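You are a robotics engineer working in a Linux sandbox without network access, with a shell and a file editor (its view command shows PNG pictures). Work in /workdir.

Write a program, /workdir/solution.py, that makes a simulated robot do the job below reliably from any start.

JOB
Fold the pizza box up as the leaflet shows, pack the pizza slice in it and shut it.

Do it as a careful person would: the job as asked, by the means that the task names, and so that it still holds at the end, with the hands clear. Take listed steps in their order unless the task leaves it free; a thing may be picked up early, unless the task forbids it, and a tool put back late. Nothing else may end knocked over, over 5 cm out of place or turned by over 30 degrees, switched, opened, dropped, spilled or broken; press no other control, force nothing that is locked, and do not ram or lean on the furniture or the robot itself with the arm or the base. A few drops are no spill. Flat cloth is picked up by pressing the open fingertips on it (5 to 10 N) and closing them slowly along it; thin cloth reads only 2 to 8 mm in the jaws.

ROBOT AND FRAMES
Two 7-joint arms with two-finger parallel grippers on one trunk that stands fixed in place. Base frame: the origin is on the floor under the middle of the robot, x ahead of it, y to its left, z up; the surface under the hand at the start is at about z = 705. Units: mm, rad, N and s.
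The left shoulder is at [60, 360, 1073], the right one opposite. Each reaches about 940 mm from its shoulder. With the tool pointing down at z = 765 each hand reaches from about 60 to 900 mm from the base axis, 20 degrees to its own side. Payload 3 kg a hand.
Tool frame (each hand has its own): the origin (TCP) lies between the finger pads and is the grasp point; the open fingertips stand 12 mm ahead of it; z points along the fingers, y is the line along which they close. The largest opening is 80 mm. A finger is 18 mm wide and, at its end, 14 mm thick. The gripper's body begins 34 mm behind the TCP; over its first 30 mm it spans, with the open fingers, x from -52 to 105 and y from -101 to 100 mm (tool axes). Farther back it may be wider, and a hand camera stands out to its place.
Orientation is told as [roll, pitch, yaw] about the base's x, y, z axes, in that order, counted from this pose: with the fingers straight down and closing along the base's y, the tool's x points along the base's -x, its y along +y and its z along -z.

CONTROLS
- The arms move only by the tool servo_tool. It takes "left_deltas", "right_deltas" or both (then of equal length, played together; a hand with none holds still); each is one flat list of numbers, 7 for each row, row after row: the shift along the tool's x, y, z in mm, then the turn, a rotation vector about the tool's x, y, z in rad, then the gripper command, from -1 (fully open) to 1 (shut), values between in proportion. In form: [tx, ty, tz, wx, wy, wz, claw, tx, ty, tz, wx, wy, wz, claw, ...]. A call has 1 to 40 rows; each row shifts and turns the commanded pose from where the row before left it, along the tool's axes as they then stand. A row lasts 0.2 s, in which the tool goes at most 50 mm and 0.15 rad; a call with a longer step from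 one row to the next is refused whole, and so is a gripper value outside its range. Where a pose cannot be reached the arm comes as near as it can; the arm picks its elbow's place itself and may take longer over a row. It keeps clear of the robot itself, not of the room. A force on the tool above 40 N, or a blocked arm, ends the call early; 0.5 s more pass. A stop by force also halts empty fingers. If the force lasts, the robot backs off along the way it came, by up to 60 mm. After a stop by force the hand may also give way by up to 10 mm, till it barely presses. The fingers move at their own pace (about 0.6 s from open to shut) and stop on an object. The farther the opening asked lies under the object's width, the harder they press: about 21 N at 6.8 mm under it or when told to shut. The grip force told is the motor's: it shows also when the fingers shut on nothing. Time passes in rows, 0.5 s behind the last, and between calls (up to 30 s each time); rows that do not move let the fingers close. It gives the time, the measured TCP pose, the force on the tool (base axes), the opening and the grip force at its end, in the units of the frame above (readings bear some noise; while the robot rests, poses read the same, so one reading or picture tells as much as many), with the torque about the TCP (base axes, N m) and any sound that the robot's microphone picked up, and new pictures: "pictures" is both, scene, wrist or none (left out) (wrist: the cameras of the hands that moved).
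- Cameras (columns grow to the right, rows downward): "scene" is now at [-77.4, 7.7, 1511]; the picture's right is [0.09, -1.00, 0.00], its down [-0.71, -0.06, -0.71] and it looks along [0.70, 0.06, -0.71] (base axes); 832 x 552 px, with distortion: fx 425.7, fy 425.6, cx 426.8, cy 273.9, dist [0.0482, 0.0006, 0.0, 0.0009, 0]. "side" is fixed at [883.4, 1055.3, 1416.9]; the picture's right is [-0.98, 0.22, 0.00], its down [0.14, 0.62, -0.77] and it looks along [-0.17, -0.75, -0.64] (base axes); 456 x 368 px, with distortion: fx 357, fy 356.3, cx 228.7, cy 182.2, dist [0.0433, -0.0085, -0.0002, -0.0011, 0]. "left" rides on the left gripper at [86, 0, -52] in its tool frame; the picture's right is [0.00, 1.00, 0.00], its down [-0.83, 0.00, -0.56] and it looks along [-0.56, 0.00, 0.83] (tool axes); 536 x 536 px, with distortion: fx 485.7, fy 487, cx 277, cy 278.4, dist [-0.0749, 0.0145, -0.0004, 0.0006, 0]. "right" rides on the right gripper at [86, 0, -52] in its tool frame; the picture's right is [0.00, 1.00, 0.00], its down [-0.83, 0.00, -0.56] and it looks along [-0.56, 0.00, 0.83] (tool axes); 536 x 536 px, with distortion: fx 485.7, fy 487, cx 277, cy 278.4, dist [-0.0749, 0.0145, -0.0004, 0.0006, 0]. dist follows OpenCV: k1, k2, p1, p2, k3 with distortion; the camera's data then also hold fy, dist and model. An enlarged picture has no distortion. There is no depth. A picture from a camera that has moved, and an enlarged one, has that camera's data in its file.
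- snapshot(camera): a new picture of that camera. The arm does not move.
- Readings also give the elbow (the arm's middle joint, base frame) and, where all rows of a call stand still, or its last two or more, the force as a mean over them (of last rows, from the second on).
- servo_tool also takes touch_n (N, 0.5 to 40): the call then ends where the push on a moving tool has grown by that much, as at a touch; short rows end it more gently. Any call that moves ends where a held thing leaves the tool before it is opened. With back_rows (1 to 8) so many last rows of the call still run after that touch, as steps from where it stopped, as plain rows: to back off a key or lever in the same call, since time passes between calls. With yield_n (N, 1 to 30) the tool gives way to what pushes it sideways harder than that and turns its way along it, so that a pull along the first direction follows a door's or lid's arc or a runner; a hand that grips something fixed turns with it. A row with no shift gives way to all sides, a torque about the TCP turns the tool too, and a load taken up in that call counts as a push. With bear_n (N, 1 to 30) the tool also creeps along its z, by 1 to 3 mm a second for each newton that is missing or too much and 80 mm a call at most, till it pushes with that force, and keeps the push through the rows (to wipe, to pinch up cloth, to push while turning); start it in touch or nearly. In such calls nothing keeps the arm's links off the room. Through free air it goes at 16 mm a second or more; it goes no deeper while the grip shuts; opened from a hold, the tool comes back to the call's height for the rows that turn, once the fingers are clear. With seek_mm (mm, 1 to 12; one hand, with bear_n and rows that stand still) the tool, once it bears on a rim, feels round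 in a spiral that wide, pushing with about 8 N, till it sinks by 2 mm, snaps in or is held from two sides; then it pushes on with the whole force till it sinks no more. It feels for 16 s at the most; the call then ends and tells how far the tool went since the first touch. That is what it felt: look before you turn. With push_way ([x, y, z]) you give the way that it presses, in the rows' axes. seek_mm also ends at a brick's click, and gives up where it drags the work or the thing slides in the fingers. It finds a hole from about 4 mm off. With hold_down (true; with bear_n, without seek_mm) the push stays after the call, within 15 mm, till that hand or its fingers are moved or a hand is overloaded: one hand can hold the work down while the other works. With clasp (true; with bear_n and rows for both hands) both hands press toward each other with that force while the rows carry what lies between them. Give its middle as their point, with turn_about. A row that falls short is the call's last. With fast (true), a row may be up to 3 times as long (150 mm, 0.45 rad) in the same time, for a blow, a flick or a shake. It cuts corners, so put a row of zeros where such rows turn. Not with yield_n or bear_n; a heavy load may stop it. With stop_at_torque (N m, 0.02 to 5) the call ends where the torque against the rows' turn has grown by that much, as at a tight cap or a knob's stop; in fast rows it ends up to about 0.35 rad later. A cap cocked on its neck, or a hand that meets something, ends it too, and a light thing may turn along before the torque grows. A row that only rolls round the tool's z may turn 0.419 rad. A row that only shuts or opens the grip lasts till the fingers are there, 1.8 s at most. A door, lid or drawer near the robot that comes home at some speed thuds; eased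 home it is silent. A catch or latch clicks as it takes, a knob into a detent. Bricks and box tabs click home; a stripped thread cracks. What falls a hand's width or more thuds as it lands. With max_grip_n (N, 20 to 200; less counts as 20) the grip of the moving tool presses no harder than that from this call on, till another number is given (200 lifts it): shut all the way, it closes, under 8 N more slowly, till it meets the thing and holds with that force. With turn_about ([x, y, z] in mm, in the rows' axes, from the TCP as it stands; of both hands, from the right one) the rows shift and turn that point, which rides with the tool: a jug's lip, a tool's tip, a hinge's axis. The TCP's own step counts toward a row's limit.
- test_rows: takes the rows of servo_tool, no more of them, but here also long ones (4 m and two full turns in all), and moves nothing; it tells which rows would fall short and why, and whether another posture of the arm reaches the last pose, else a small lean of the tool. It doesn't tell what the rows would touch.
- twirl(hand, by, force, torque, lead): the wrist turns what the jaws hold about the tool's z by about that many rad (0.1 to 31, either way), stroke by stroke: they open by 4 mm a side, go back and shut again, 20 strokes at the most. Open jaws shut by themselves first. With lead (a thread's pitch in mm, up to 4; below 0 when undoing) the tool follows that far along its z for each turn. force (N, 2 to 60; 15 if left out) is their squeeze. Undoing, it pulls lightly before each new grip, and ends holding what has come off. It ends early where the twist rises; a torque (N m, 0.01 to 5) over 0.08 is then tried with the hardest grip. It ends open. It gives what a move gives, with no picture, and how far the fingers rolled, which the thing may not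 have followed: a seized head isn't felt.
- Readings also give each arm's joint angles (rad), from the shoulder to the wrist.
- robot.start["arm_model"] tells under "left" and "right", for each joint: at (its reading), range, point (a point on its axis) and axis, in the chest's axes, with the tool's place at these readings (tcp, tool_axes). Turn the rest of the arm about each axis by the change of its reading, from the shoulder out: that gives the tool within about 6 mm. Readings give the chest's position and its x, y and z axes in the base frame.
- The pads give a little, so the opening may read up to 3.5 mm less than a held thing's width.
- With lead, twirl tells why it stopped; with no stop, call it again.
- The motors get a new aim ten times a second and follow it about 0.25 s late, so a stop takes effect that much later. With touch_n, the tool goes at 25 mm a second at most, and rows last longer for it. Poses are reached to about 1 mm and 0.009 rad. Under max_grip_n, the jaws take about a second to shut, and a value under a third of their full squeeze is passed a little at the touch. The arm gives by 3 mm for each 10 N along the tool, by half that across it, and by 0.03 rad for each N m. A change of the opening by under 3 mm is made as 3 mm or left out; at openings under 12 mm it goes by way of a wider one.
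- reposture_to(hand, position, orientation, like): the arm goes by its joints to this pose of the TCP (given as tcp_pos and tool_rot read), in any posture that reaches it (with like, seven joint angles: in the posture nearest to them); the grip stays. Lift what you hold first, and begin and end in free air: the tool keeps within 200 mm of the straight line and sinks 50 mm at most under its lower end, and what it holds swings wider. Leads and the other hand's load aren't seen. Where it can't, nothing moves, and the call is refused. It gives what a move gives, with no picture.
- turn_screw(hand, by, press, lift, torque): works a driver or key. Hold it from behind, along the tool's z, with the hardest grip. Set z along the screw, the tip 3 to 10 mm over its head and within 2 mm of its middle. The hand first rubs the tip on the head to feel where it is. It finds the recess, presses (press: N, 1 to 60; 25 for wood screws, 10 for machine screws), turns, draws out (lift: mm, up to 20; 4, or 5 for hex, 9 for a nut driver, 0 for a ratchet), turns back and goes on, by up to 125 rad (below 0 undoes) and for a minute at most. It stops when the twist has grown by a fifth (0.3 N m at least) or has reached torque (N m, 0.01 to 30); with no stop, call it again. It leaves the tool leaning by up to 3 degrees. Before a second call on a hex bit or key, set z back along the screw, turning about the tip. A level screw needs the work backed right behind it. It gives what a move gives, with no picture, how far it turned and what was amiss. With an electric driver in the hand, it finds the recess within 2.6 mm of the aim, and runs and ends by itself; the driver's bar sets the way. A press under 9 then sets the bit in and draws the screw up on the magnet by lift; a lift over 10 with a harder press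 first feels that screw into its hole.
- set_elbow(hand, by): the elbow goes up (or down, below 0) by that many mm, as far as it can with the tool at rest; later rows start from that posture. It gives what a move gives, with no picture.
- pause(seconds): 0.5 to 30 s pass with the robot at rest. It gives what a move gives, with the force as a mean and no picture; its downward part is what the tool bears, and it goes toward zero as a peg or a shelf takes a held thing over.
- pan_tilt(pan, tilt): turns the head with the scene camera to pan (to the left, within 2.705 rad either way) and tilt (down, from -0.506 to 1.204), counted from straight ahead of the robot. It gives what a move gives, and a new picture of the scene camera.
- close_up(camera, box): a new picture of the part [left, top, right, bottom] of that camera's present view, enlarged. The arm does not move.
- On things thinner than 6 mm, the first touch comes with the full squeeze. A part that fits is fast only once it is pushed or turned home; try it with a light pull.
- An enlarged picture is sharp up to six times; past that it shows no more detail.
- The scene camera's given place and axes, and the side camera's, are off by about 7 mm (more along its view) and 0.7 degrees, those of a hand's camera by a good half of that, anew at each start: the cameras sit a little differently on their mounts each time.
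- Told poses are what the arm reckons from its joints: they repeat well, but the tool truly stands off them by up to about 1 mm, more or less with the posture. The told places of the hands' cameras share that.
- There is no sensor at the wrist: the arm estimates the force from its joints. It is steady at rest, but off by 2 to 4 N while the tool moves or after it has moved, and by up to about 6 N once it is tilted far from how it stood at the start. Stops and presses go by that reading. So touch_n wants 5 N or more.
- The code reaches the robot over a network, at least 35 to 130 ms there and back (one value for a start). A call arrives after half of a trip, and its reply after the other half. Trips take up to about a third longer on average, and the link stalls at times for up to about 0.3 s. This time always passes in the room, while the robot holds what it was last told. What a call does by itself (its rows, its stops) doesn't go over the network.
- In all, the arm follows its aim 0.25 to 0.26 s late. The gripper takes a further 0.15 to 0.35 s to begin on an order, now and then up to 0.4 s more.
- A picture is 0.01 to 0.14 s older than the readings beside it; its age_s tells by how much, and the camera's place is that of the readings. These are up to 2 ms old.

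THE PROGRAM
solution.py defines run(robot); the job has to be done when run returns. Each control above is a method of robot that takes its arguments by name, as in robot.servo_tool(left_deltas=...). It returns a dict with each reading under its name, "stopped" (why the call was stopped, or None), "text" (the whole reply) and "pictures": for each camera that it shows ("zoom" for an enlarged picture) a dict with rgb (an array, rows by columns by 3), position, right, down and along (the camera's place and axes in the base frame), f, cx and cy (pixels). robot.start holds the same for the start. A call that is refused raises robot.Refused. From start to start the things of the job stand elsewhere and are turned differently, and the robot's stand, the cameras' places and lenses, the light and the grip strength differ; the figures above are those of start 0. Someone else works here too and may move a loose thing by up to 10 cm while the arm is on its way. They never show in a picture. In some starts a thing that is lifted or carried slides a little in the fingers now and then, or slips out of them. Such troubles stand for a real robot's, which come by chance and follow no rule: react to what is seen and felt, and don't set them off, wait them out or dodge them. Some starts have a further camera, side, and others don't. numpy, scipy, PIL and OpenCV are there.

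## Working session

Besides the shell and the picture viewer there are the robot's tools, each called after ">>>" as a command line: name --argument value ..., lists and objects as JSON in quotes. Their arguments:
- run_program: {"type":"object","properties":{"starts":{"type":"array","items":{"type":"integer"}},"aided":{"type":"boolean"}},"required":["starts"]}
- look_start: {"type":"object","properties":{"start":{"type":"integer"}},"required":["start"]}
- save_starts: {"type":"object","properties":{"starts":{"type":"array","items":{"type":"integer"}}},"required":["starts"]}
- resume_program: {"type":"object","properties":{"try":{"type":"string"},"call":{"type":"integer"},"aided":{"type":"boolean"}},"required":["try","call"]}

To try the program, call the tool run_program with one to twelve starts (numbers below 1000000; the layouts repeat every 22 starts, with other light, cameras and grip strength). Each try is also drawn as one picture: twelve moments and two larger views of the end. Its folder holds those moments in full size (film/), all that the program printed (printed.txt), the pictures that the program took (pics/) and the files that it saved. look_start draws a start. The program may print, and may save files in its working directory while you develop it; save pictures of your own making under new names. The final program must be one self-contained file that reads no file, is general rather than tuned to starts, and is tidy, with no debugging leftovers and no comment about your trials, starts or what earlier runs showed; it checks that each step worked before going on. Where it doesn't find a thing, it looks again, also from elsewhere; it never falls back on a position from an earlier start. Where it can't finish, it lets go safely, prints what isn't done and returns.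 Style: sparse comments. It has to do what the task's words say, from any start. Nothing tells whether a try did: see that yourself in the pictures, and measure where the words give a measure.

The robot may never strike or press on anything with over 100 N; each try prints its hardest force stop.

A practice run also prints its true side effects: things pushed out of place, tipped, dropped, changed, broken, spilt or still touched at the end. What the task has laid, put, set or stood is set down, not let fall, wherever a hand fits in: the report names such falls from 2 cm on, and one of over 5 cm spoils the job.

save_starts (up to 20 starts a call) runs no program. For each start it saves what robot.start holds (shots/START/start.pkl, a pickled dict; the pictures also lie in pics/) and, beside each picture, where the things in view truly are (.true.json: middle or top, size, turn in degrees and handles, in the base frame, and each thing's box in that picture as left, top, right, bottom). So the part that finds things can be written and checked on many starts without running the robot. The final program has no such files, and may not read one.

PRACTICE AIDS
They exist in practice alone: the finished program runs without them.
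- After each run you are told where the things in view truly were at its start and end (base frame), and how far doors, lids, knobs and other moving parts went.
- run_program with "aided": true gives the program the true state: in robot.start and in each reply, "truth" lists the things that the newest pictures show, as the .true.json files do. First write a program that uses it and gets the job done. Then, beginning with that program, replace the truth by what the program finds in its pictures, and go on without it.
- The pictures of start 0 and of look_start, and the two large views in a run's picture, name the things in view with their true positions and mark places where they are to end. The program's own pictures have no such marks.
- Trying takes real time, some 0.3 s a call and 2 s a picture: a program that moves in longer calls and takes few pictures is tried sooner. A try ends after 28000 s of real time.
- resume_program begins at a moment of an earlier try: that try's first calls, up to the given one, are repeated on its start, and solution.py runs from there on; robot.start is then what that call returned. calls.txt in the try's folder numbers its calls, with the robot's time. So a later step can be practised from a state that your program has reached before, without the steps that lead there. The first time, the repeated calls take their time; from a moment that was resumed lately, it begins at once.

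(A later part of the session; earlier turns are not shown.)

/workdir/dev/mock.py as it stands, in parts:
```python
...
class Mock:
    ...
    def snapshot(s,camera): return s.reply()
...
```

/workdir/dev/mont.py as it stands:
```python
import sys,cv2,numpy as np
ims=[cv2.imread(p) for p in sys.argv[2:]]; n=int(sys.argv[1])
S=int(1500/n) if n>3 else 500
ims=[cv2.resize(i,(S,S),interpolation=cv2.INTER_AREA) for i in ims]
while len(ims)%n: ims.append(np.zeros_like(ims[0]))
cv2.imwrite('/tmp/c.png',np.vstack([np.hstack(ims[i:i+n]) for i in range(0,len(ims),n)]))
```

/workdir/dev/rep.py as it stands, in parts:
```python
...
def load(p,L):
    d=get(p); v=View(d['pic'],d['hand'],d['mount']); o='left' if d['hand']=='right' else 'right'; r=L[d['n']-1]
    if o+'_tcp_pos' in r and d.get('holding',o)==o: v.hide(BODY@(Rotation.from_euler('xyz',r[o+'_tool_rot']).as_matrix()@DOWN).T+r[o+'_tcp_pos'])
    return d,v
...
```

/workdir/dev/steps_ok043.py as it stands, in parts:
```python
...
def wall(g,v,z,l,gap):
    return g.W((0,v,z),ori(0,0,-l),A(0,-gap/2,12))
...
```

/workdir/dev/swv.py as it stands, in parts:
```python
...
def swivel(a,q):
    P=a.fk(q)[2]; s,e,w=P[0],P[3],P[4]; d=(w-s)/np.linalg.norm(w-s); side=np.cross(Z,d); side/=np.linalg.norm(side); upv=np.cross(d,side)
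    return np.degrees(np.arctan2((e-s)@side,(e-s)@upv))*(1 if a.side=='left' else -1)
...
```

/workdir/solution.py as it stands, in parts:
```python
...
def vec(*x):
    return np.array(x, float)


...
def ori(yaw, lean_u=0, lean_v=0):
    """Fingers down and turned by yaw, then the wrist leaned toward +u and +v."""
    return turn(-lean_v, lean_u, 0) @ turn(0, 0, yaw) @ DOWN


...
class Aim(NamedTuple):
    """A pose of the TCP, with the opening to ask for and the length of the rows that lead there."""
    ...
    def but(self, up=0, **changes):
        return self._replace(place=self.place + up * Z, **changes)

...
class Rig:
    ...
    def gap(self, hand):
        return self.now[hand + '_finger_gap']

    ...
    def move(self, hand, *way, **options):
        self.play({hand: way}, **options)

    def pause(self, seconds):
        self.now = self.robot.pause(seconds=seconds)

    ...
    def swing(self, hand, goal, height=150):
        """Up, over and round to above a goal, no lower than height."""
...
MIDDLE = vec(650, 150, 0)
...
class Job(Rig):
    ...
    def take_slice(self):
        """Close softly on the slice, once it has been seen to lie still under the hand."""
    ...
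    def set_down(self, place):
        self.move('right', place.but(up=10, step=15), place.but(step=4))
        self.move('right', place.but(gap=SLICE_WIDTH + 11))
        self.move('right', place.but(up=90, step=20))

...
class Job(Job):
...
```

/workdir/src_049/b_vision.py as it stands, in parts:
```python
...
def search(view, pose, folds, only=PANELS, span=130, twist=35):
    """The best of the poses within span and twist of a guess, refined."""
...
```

```bash
cd /workdir; for s in 61; do echo "== $s"; awk '/STEP 9/{c=1} /STEP 10/{c=0} c' runs/050_start$s/trace.txt | grep -vE "swing|snap|repo" | sed -E 's/ serv / /; s/!stopped in row/!row/; s/the force on the tool passed.*//' | cut -c1-170 | head -48; awk '/STEP 15/{c++} c==1' runs/050_start$s/trace.txt | grep -vE "snap|repo" | sed -E 's/ serv / /; s/!stopped in row/!row/; s/the force on the tool passed.*//;s/@.*,[0-9.]* //' | cut -c1-170 | head -16; done; grep -B3 -A22 "held thing left" runs/050_start61/log.txt | grep -E "right_|held|^t:" | tail -12
```

```text
== 61
STEP 9
161 413.6 roll_inner<g r tip -1.1,-147.9,73.0 F -0.8,-4.3,-1.8 g 44.9 @617.8,154.2,-1.5 
162 416.2 roll_inner<g r tip -1.2,-105.5,56.9 F -0.4,-4.8,-0.2 g 44.9 top=79 inner=4 front=53 @617.8,154.2,-1.5 
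163 417.7 roll_inner<g r tip -1.4,-82.5,59.6 F -0.6,-4.4,-2.2 g 44.9 top=81 front=65 @617.7,154.2,-1.6 
164 419.3 roll_inner<g r tip -1.0,-62.4,62.2 F -0.2,-6.9,-1.4 g 45.1 top=65 front=86 near_front=89 far_front=89 @617.7,154.2,-1.6 
165 420.6 roll_inner<g r tip -1.5,-56.0,60.0 F 0.4,-5.0,-1.6 g 45.1 top=79 inner=6 front=88 near_front=92 far_front=93 @617.7,154.2,-1.6 
166 421.8 roll_inner<g r tip -1.4,-53.8,57.0 F 0.4,-1.4,1.5 g 45.0 top=90 inner=10 near=89 far=90 @617.7,154.2,-1.6 
167 424.7 bear<roll_inner r tip -0.7,-53.2,36.9 F 0.7,-1.3,4.0 g 45.0 inner=28 top=98 far_front=90 @617.7,154.2,-1.6 
168 427.7 bear<roll_inner r tip -0.5,-53.4,16.0 F -4.8,-3.6,14.5 g 45.3 inner=46 near_front=90 @617.7,154.2,-1.6 
169 428.4 roll_inner<g r tip -1.3,-53.2,16.4 F 0.8,0.9,-1.0 g 45.4 @617.7,154.2,-1.6 
170 431.6 roll_inner<g r tip -0.1,-64.5,23.6 F 1.7,6.0,-2.3 g 21.4 inner=68 top=94 @617.5,154.0,-1.6 
171 434.9 roll_inner<g r tip -0.5,-66.8,25.4 F -2.6,0.6,2.9 g 17.7 inner=84 top=83 @617.4,154.0,-1.6 
172 438.3 roll_inner<g r tip -0.3,-67.7,26.6 F -1.4,2.7,3.2 g 15.8 inner=92 top=78 @617.2,153.8,-1.7 
173 441.7 roll_inner<g r tip -0.5,-70.1,26.4 F -3.8,-0.5,4.3 g 10.3 inner=108 front=90 top=70 @617.3,153.8,-1.8 
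174 443.6 roll_inner<g r tip -0.4,-68.9,23.5 F -1.3,2.9,-0.9 g 15.0 inner=97 top=74 @617.2,153.2,-1.7 
175 446.6 bear<roll_inner r tip 1.6,-68.2,17.9 F -5.4,-2.8,22.2 g 15.8 @617.2,153.2,-1.7 
176 447.8 roll_inner<g r tip 0.1,-70.9,17.8 F 0.7,-1.1,1.7 g 23.7 back=-2 @617.2,153.2,-1.7 
181 455.7 free_hands<recover l tip 0.2,158.2,230.3 F 0.2,-2.3,0.0 g 80.0 r tip 0.8,-90.8,238.4 F -0.7,-0.2,-1.5 g 29.7 @616.8,153.3,-1.8 
  SEE  (-1.5,38.0,-0.6 q0.8)
STEP 9
189 471.9 press<hold l tip 0.4,159.2,7.0 F 1.2,0.8,1.3 g 80.0 @616.8,153.3,-1.7 
190 474.0 bear<bear_down l tip 0.7,159.1,6.3 F -6.2,-0.1,21.8 g 80.0 @616.8,153.3,-1.7 
192 477.4 roll_inner<g r tip 0.6,-147.3,73.0 F -1.3,-4.3,-1.9 g 44.7 @616.9,153.3,-1.7 
193 479.9 roll_inner<g r tip 1.5,-107.7,72.7 F -9.0,-14.1,32.7 g 40.6 top=57 inner=55 front=78 far_front=88 near=88 far=88 @618.2,154.0,-1.5 
194 481.5 roll_inner<g r tip 4.1,-90.3,60.8 F -3.3,-21.3,2.8 g 46.8 front=90 far_front=90 back=2 @621.4,158.2,-1.0 
195 483.1 roll_inner<g r tip 6.5,-77.5,63.8 F -1.7,-6.1,-2.4 g 54.8 front=63 near_front=87 far_front=87 far_back=86 near_back=87 @624.9,187.0,-0.9 !row 5 (left hand): 
196 484.2 free_hands<recover r tip 7.0,-78.0,64.2 F -1.7,-4.2,-3.2 g 69.0 front=57 @625.1,187.0,-0.8 
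197 486.8 free_hands<recover l tip 3.6,167.2,238.8 F 1.7,0.7,-1.0 g 80.0 r tip 6.8,-78.4,241.2 F -0.1,-4.2,-2.3 g 69.0 front=52 back=0 @624.6,195.8,-1.1 
  SEE  (-1.7,4.0,-0.2 q0.8)
STEP 9
205 503.6 press<hold l tip -0.8,159.4,7.3 F 1.7,-0.4,2.1 g 80.0 @624.6,195.9,-1.1 
206 505.7 bear<bear_down l tip -0.3,159.6,6.4 F -5.1,0.1,20.2 g 79.5 @624.6,195.9,-1.1 
208 510.3 roll_inner<g r tip -1.0,-147.4,73.1 F 0.0,-4.7,-0.8 g 45.0 @624.6,195.9,-1.1 
209 512.9 roll_inner<g r tip -0.7,-104.9,56.1 F -0.1,-5.1,-2.3 g 45.0 @624.6,195.9,-1.1 
210 515.2 roll_inner<g r tip -1.0,-81.5,59.6 F -0.0,-6.8,-2.5 g 45.1 front=66 @624.6,195.8,-1.1 
211 516.8 roll_inner<g r tip -0.7,-62.3,62.1 F -2.1,-10.4,-1.2 g 45.6 front=90 near_front=92 far_front=92 @624.8,196.0,-0.8 
212 518.1 roll_inner<g r tip -1.0,-55.5,58.7 F -0.9,-6.2,-0.8 g 45.6 back=3 @624.8,196.2,-1.0 
213 519.4 roll_inner<g r tip -1.3,-53.7,54.9 F -0.5,-4.4,-2.5 g 45.4 top=60 near_front=90 far_front=90 @624.8,196.2,-1.0 
214 522.9 bear<roll_inner r tip 0.7,-54.8,26.9 F 2.1,-7.3,3.5 g 46.6 inner=68 top=66 near_front=93 far_front=93 back=-0 @625.4,196.7,-1.1 
215 525.8 bear<roll_inner r tip 0.9,-54.8,18.1 F -4.2,-11.9,14.7 g 46.6 top=70 @625.6,196.8,-1.1 
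216 526.6 roll_inner<g r tip 0.7,-55.2,19.6 F 1.9,-6.3,-0.9 g 45.8 @625.4,196.8,-1.1 
217 530.2 roll_inner<g r tip 0.2,-67.9,21.9 F 0.6,-9.8,1.4 g 15.3 inner=99 top=72 near_front=91 far_front=91 @625.4,198.2,-1.1 
218 533.6 roll_inner<g r tip -0.5,-71.5,21.1 F 2.3,-5.6,-1.5 g 9.4 top=80 near_front=90 far_front=90 @624.8,198.3,-1.3 !heard: click, click
219 535.6 roll_inner<g r tip -1.9,-69.7,21.5 F -0.8,-5.0,0.0 g 13.7 @624.8,198.5,-1.3 
220 538.5 bear<roll_inner r tip -0.2,-68.8,15.9 F -9.9,-14.8,21.6 g 15.1 inner=90 top=89 @625.2,198.7,-1.3 
221 540.4 roll_inner<g r tip -1.0,-69.1,16.8 F -0.2,-0.7,-2.3 g 24.1 @625.2,198.7,-1.3 
STEP 15
323 792.8 swing<look l tip -78.6,244.0,290.5 F 0.5,-1.9,-0.1 g 79.8 
325 794.2 swing<look r tip 84.7,-63.6,128.2 F -0.3,-3.2,-2.6 g 79.5 
326 797.9 swing<look r tip -69.6,-1.6,293.5 F 1.2,-1.8,-1.0 g 79.5 
  SEE  (-1.3,-0.7,0.1 q0.9)
328 800.1 swing<look r tip 63.4,-192.4,234.7 F -0.8,-1.9,-2.3 g 79.5 
330 802.0 swing<take_slice r tip 129.4,-198.4,92.8 F -1.4,-2.1,-1.6 g 51.4 
332 803.4 take_slice<pack r tip 130.6,-199.1,22.6 F 0.4,-1.3,-0.4 g 51.4 
333 804.6 take_slice<pack r tip 130.3,-199.0,22.2 F -0.3,-1.5,-0.8 g 42.4 
334 805.7 take_slice<pack r tip 130.4,-198.9,22.2 F 0.0,-1.4,-0.8 g 32.1 
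335 809.1 pack<g r tip 61.1,-83.8,94.9 F -0.3,-3.0,0.0 g 31.0 !row 14 (right hand): the held thing left the tool; the commanded pose is now the measured one
336 810.3 free_hands<recover r tip 61.1,-83.4,95.0 F -0.2,-2.9,-0.1 g 45.0 
337 812.4 free_hands<recover l tip -78.8,245.4,319.8 F 0.7,-0.1,-1.5 g 79.8 r tip 61.0,-84.1,238.5 F 0.3,-1.6,-0.8 g 45.0 
338 813.5 swing<recover r tip 60.5,-83.6,263.1 F -0.9,-1.5,-2.4 g 45.0 
339 816.9 swing<recover r tip 0.0,-197.9,268.1 F 0.6,0.6,-1.4 g 80.0 
340 818.1 swing<recover l tip -78.8,245.5,344.7 F 1.7,-1.0,-1.0 g 79.8 
stopped in row 14 (right hand): the held thing left the tool; the commanded pose is now the measured one
t: 810.3
right_tcp_pos: [702.2, -4.6, 812.0]
right_tool_rot: [0.002, -0.003, -0.025]
right_contact_force: [0.0, -2.9, -0.1]
right_mean force: [-0.01, -3.0, -0.45]
right_wrist_torque: [0.09, -0.11, 0.02]
right_finger_gap: 45.0
right_gripper_force: 0.0
right_joint angles: [0.166, 0.969, 0.461, 1.358, -0.478, 0.922, 0.766]
right_elbow: [351.9, -274.1, 1191.0]
```

```bash
cd /workdir; for s in 56 58 44; do echo "== $s"; awk '/STEP 9/{c=1} /STEP 10/{c=0} c' runs/050_start$s/trace.txt | grep -vE "swing|snap|repo" | sed -E 's/ serv / /; s/!stopped in row/!row/; s/the force on the tool passed.*//' | cut -c1-170 | tail -n +$((s==56?11:7)) | head -$((s==44?11:10)); done; grep -c click runs/050_start*/log.txt; for s in 50 64; do echo == $s; awk '/STEP 9/{c=1} /STEP 10/{c=0} c' runs/050_start$s/trace.txt | grep -vE "swing|snap|repo" | sed -E 's/ serv / /; s/@[0-9.,-]*//' | cut -c1-170 | tail -n +9; done; grep -E "^t:|gripper_force|finger_gap" runs/050_start61/log.txt | grep -A4 -E "t: (804.6|805.7|809.1)" | grep -E "t:|right"
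```

```text
== 56
159 431.4 roll_inner<g r tip 0.9,-71.4,22.0 F -3.7,-12.7,2.4 g 9.2 inner=123 front=90 top=56 @529.0,246.5,-6.4 
160 433.0 roll_inner<g r tip -0.4,-69.7,23.1 F -0.6,2.8,-1.5 g 13.8 top=51 @529.0,246.6,-6.4 
161 436.5 bear<roll_inner r tip 0.3,-69.1,18.6 F -5.8,-3.9,20.7 g 14.5 inner=108 top=65 @529.0,246.6,-6.4 
162 437.6 roll_inner<g r tip -0.2,-70.3,19.2 F -0.8,0.6,1.6 g 23.6 top=62 @529.0,246.5,-6.4 
164 441.9 free_hands<recover l tip 2.7,155.5,239.8 F -0.5,1.8,0.0 g 79.7 r tip -1.4,-67.3,237.4 F -0.3,1.3,-1.0 g 23.5 inner=71 top=33 near_front=86 far_front=86 front=52
  SEE  (-0.9,2.9,0.0 q0.8)
STEP 9
173 460.4 press<hold l tip -1.1,159.6,8.3 F 0.5,2.2,0.7 g 79.7 @532.0,263.0,-6.1 
174 462.6 bear<bear_down l tip -0.7,159.7,6.7 F -6.8,-0.0,21.0 g 79.1 lid=1 @532.0,263.3,-6.1 
176 465.8 roll_inner<g r tip -0.9,-148.7,73.0 F -0.8,-0.4,-1.8 g 45.1 @532.0,263.4,-6.1 
== 58
162 424.6 roll_inner<g r tip -0.3,-56.3,54.9 F -1.1,-0.9,0.6 g 44.6 inner=95 top=15 front=88 @525.6,187.0,2.1 
163 427.5 bear<roll_inner r tip -1.2,-55.7,26.2 F -0.2,0.6,0.2 g 44.8 inner=118 top=17 @525.6,187.0,2.1 
164 430.5 bear<roll_inner r tip -0.8,-54.9,21.4 F -4.7,-2.8,14.4 g 45.4 far_front=90 @525.6,187.0,2.1 
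165 431.3 roll_inner<g r tip -1.0,-55.7,22.8 F 0.6,0.6,-1.3 g 45.2 @525.6,187.0,2.1 
166 435.0 roll_inner<g r tip 0.9,-71.2,21.8 F -1.8,-10.4,1.2 g 8.8 inner=122 front=90 top=57 near_front=90 @527.0,188.0,2.2 
167 436.5 roll_inner<g r tip 0.1,-69.9,22.8 F 0.8,0.9,0.6 g 13.1 inner=120 top=54 @526.8,188.0,2.2 
168 439.5 bear<roll_inner r tip 1.2,-69.1,18.6 F -5.7,-4.7,22.2 g 14.0 inner=110 top=64 @526.8,188.0,2.2 
169 440.7 roll_inner<g r tip 0.3,-70.9,19.2 F 0.6,0.7,0.3 g 24.1 top=58 @526.8,188.0,2.2 
171 443.9 free_hands<recover r tip -1.3,-66.5,67.9 F -1.0,-1.6,-1.0 g 38.5 inner=91 top=36 front=83 lid=5 @527.0,176.8,2.3 
172 446.5 free_hands<recover l tip 1.6,157.5,238.3 F 4.1,0.8,-2.4 g 79.9 r tip -0.9,-66.5,237.0 F -1.2,-0.9,0.4 g 38.3 inner=71 top=32 near_front=86 far_front=86 front=52
== 44
162 427.0 roll_inner<g r tip -0.9,-56.7,54.8 F 1.1,-0.2,-0.3 g 44.6 inner=103 top=9 front=86 @565.8,185.5,-0.9 
163 429.9 bear<roll_inner r tip -1.1,-55.9,24.8 F 1.0,1.6,0.3 g 44.9 inner=127 front=89 top=11 @565.8,185.5,-0.9 
164 432.9 bear<roll_inner r tip -0.7,-53.6,21.2 F -5.2,-0.7,15.2 g 44.9 inner=123 top=13 @565.8,185.5,-0.9 
165 433.7 roll_inner<g r tip -1.1,-54.9,21.5 F 1.5,3.0,-0.9 g 45.1 top=11 @565.8,185.5,-0.9 
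166 437.3 roll_inner<g r tip 0.5,-71.0,21.6 F -0.9,-6.3,0.8 g 9.0 top=57 @566.6,185.0,-1.0 
167 438.9 roll_inner<g r tip 0.5,-70.7,21.9 F 1.6,3.7,-1.5 g 13.6 top=53 @566.6,185.0,-1.0 
168 441.9 bear<roll_inner r tip 1.0,-69.2,17.8 F -5.5,-0.5,21.6 g 13.6 inner=105 top=70 @566.6,185.0,-1.0 
169 443.0 roll_inner<g r tip 0.5,-70.9,18.7 F 0.8,2.7,1.0 g 24.6 top=64 @566.6,185.0,-1.0 
171 447.2 free_hands<recover l tip 2.3,157.4,238.7 F -0.1,-2.2,-0.7 g 80.0 r tip -1.0,-67.5,236.8 F 0.7,-1.2,-0.7 g 24.6 inner=74 near_front=86 far_front=86 front=52 far_
  SEE  (-2.7,-8.4,-0.4 q0.4)
STEP 9
runs/050_start44/log.txt:1
runs/050_start50/log.txt:1
runs/050_start56/log.txt:0
runs/050_start58/log.txt:0
runs/050_start61/log.txt:1
runs/050_start64/log.txt:1
== 50
166 444.3 bear<roll_inner r tip 0.6,-57.2,16.5 F -8.1,-2.2,15.9 g 45.1 inner=49  
167 445.1 roll_inner<g r tip -0.3,-57.5,16.7 F -0.1,1.3,0.5 g 45.1  
168 448.4 roll_inner<g r tip 0.0,-64.4,24.8 F -2.8,2.1,3.7 g 19.5 inner=77 top=88  
169 452.3 roll_inner<g r tip -0.1,-69.9,23.8 F -1.6,1.0,5.4 g 9.2 inner=109 front=90 top=72  
170 454.0 roll_inner<g r tip 0.2,-70.9,22.2 F -1.4,0.1,-0.2 g 13.2 inner=97 top=82  !heard: click, click
171 457.0 bear<roll_inner r tip 0.5,-69.4,16.4 F -10.6,-4.6,23.0 g 13.2 inner=90 top=90  
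172 458.3 roll_inner<g r tip 0.2,-71.3,16.7 F -0.3,-1.2,0.3 g 24.1  
== 64
168 438.1 bear<roll_inner r tip 0.3,-53.8,15.4 F -4.6,-2.3,15.5 g 45.1 inner=47 far_front=90  
169 438.9 roll_inner<g r tip -0.2,-53.5,16.9 F -1.1,3.6,-0.6 g 45.4  
170 442.1 roll_inner<g r tip -0.3,-64.6,25.1 F -0.8,3.9,3.0 g 19.4 inner=75 top=89  
171 445.5 roll_inner<g r tip -0.3,-69.5,25.4 F -1.6,4.0,4.3 g 10.3 inner=108 front=90 top=70  
172 447.1 roll_inner<g r tip 0.3,-71.5,23.2 F -0.9,1.2,0.9 g 13.2 inner=98 top=81  !heard: click, click
173 450.1 bear<roll_inner r tip 0.7,-68.9,15.6 F -5.7,-3.4,21.7 g 13.0 inner=90 top=89  
174 451.3 roll_inner<g r tip 0.5,-71.7,16.4 F 0.4,-0.4,0.0 g 24.0  
t: 804.6
right_finger_gap: 42.4
right_gripper_force: 0.0
t: 805.7
right_finger_gap: 32.1
right_gripper_force: 5.2
t: 809.1
right_finger_gap: 31.0
right_gripper_force: 2.8
```

```bash
cd /workdir; python3 - <<'E'
import re
for s in (61,50,64,44):
    L=open(f'runs/050_start{s}/log.txt').read().split('\n\n')
    T=open(f'runs/050_start{s}/trace.txt').read().split('\n')
    print('==',s); k=0
    for l in T:
        if re.search('take_slice<pack|pack<g|set_down',l) or (k and k<3 and 'free_hands' in l):
            n=int(l.split()[0]); b=L[n-1]; k+=('free' in l) or 0; k=k or 1
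            g=lambda key:re.search(key+r': (.*)',b).group(1) if re.search(key+r': (.*)',b) else ''
            print(n,g('t'),l.split()[3],g('right_tcp_pos'),g('right_finger_gap'),g('right_gripper_force'),g('right_contact_force'),b.split('\n')[0][:60] if 'stopped' in b else '', re.findall('heard.*',b))
E
ls runs/050_start61/film runs/050_start61/pics | tail -32 | tr '\n' ' '
```

```text
== 61
332 803.4 take_slice<pack [778.8, -115.8, 739.6] 51.4 0.1 [0.5, -1.3, -0.4]  []
333 804.6 take_slice<pack [778.5, -115.7, 739.2] 42.4 0.0 [-0.2, -1.5, -0.8]  []
334 805.7 take_slice<pack [778.6, -115.6, 739.2] 32.1 5.2 [0.1, -1.4, -0.8]  []
335 809.1 pack<g [702.3, -5.0, 811.9] 31.0 2.8 [-0.1, -3.0, 0.0] t: 809.1 []
336 810.3 free_hands<recover [702.2, -4.6, 812.0] 45.0 0.0 [0.0, -2.9, -0.1]  []
337 812.4 free_hands<recover [702.2, -5.3, 955.5] 45.0 0.0 [0.4, -1.6, -0.8]  []
== 50
285 730.1 take_slice<pack [759.9, -132.8, 740.4] 51.4 0.1 [-0.6, 1.1, 0.4]  []
286 731.3 take_slice<pack [759.8, -133.3, 739.8] 42.4 0.2 [-0.6, 1.0, 0.0]  []
287 732.8 take_slice<pack [759.9, -133.3, 740.0] 31.5 3.6 [-0.2, 1.2, 0.6]  []
288 737.6 pack<g [638.7, 76.2, 812.6] 31.5 3.0 [-1.1, 0.9, -1.9]  []
290 740.0 set_down<pack [638.2, 76.4, 738.4] 31.5 3.2 [0.1, 0.5, 0.6]  []
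291 741.2 set_down<pack [638.2, 76.3, 738.5] 46.4 0.1 [0.2, 0.5, 1.5]  []
292 743.0 set_down<pack [637.8, 76.0, 828.9] 46.4 0.1 [-0.8, 0.7, -0.8]  []
== 64
288 722.5 take_slice<pack [646.7, -280.7, 740.2] 51.6 0.1 [0.4, 1.2, 0.4]  []
289 723.7 take_slice<pack [646.4, -280.9, 740.3] 42.7 0.2 [0.3, 1.0, 0.4]  []
290 725.1 take_slice<pack [646.4, -280.8, 740.3] 31.9 3.8 [0.7, 1.4, 0.9]  []
291 730.9 pack<g [594.5, 77.9, 812.7] 31.4 2.8 [0.1, 0.9, -0.4]  []
293 733.2 set_down<pack [595.1, 78.1, 741.2] 31.4 2.6 [0.1, 2.7, 3.9]  []
294 734.4 set_down<pack [595.2, 77.6, 739.6] 46.3 0.0 [-0.5, 0.3, 1.5]  []
295 736.0 set_down<pack [595.2, 77.6, 829.9] 46.3 0.0 [-0.1, -0.2, 0.9]  []
== 44
364 869.3 take_slice<pack [688.9, -124.6, 739.9] 51.3 0.1 [0.7, -0.5, 0.3]  []
365 870.7 take_slice<pack [689.0, -124.3, 739.5] 42.3 0.1 [-0.2, -0.1, -0.2]  []
366 872.2 take_slice<pack [689.1, -124.3, 739.7] 31.5 3.1 [0.2, -0.1, 0.1]  []
367 876.8 pack<g [609.5, 91.6, 812.8] 31.3 3.0 [0.4, 0.3, -1.3]  []
369 879.0 set_down<pack [609.6, 92.2, 738.2] 31.3 1.9 [-1.0, 0.2, 0.0]  []
370 880.0 set_down<pack [609.7, 92.0, 739.3] 46.2 0.1 [-0.7, -0.2, -0.4]  []
371 881.5 set_down<pack [610.0, 91.3, 828.5] 46.2 0.1 [-0.2, 1.4, -0.4]  []
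374 885.8 free_hands<recover [536.2, 82.1, 1040.2] 80.0 0.0 [-0.5, 0.2, -1.1]  []
393 913.4 take_slice<pack [611.2, 93.1, 735.5] 50.8 0.0 [-0.1, 0.7, -1.3]  []
394 914.3 take_slice<pack [611.3, 92.9, 735.3] 42.1 0.0 [-0.3, -0.4, -0.7]  []
395 915.5 take_slice<pack [611.3, 93.1, 735.5] 32.0 3.3 [-0.2, -0.2, -0.6]  []
396 918.0 pack<g [565.6, 87.5, 813.2] 32.0 2.8 [0.6, 1.3, -2.4]  []
398 920.9 set_down<pack [566.8, 88.8, 746.5] 32.7 7.0 [-1.4, -1.1, 11.3]  []
399 922.7 set_down<pack [566.7, 89.3, 747.5] 46.7 0.2 [0.3, 1.5, -1.1]  []
400 924.3 set_down<pack [565.7, 88.1, 829.7] 46.7 0.1 [0.3, 0.3, -2.6]  []
403 928.6 free_hands<recover [492.3, 82.7, 1040.9] 79.6 0.0 [1.3, 0.3, -2.3]  []
405_right.json 405_right.png 407_right.json 407_right.png 414_right.json 414_right.png 416_left.json 416_left.png 418_right.json 418_right.png 420_right.json 420_right.png 422_right.json 422_right.png 424_right.json 424_right.png 426_right.json 426_right.png 433_right.json 433_right.png 436_left.json 436_left.png 438_right.json 438_right.png 440_right.json 440_right.png 442_right.json 442_right.png 444_right.json 444_right.png 446_right.json 446_right.png 
```

```bash
cd /workdir; ls runs/050_start61/pics/*.png | tail -22 | tr '\n' ' '; python3 dev/mont.py 3 $(ls runs/050_start61/pics/*right.png | tail -19 | head -6); ls runs/050_start61/film
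```

```text
runs/050_start61/pics/381_right.png runs/050_start61/pics/393_right.png runs/050_start61/pics/395_left.png runs/050_start61/pics/397_right.png runs/050_start61/pics/399_right.png runs/050_start61/pics/403_right.png runs/050_start61/pics/405_right.png runs/050_start61/pics/407_right.png runs/050_start61/pics/414_right.png runs/050_start61/pics/416_left.png runs/050_start61/pics/418_right.png runs/050_start61/pics/420_right.png runs/050_start61/pics/422_right.png runs/050_start61/pics/424_right.png runs/050_start61/pics/426_right.png runs/050_start61/pics/433_right.png runs/050_start61/pics/436_left.png runs/050_start61/pics/438_right.png runs/050_start61/pics/440_right.png runs/050_start61/pics/442_right.png runs/050_start61/pics/444_right.png runs/050_start61/pics/446_right.png 00_0s.png
01_35s.png
02_64s.png
03_105s.png
04_161s.png
05_201s.png
06_296s.png
07_374s.png
08_515s.png
09_711s.png
10_793s.png
11_893s.png
```

View /tmp/c.png

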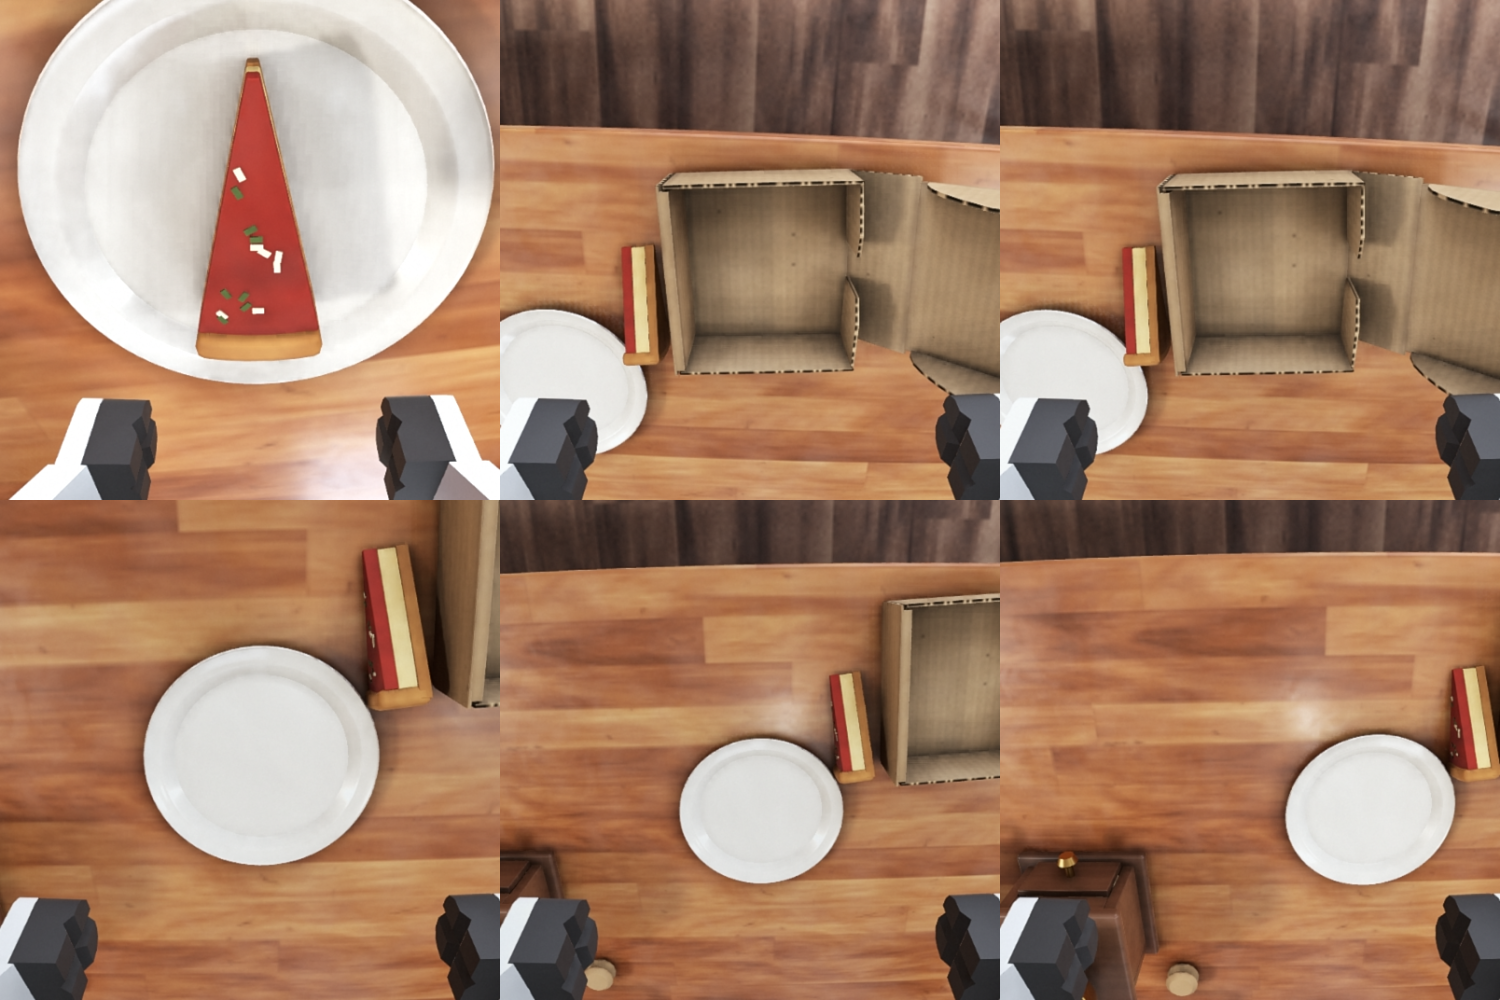

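```bash
cd /workdir
python3 - <<'E'
import json,glob
f=sorted(glob.glob('/workdir/shots/0/pics/*right*.true.json')+glob.glob('/workdir/shots/0/*right*.true.json'))
print(f)
for t in json.load(open(f[0])):
    if 'slice' in t['name'] or 'plate' in t['name']: print(t)
E
cat > src/t.py <<'E'

def run(robot):
    job = Job(robot)
    T={t['name']:t for t in robot.start['truth']}
    job.pose=MIDDLE
    job.plate=vec(*T['pizza plate']['centre'][:2]) if 'pizza plate' in T else vec(640,-170)
    job.swing('left',job.aim['left']._replace(place=vec(450,480,1000)))
    job.swivel['right']=30
    grip,facing=job.take_slice()
    out=[]
    def log(tag):
        T={t['name']:t for t in job.now['truth']}; s=T.get('pizza slice')
        d=vec(*s['centre'])-job.now['right_tcp_pos'] if s else vec(0,0,0)
        print(tag,job.now['t'],d.round(1),s and s.get('yaw'),s and s.get('size'),job.gap('right'),job.now['right_gripper_force'],file=open('carry.txt','a'))
        out.append(f"{d[2]:.0f}")
    log('grip')
    far=Aim(grip.place+vec(-135,195,0),ori(4))
    try:
        for aim in (grip.but(up=20,step=7),grip.but(up=72,step=15)):
            job.move('right',aim); log('up')
        for rep in range(2):
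            rows=job.rows('right',[(far if rep==0 else grip).but(up=72,step=20)])
            for i in range(0,len(rows),3):
                job.move('right',*rows[i:i+3]); log('go')
        job.set_down(grip); log('down')
    except Trouble as t:
        print(t); log('stop'); job.robot.snapshot(camera='right'); job.pause(1); log('after')
    print(*out)
E
src/mk t; grep -c "def run" solution.py
```

```text
['/workdir/shots/0/pics/000_right.true.json']
2Traceback (most recent call last):
  File "<stdin>", line 5, in <module>
TypeError: string indices must be integers, not 'str'
```

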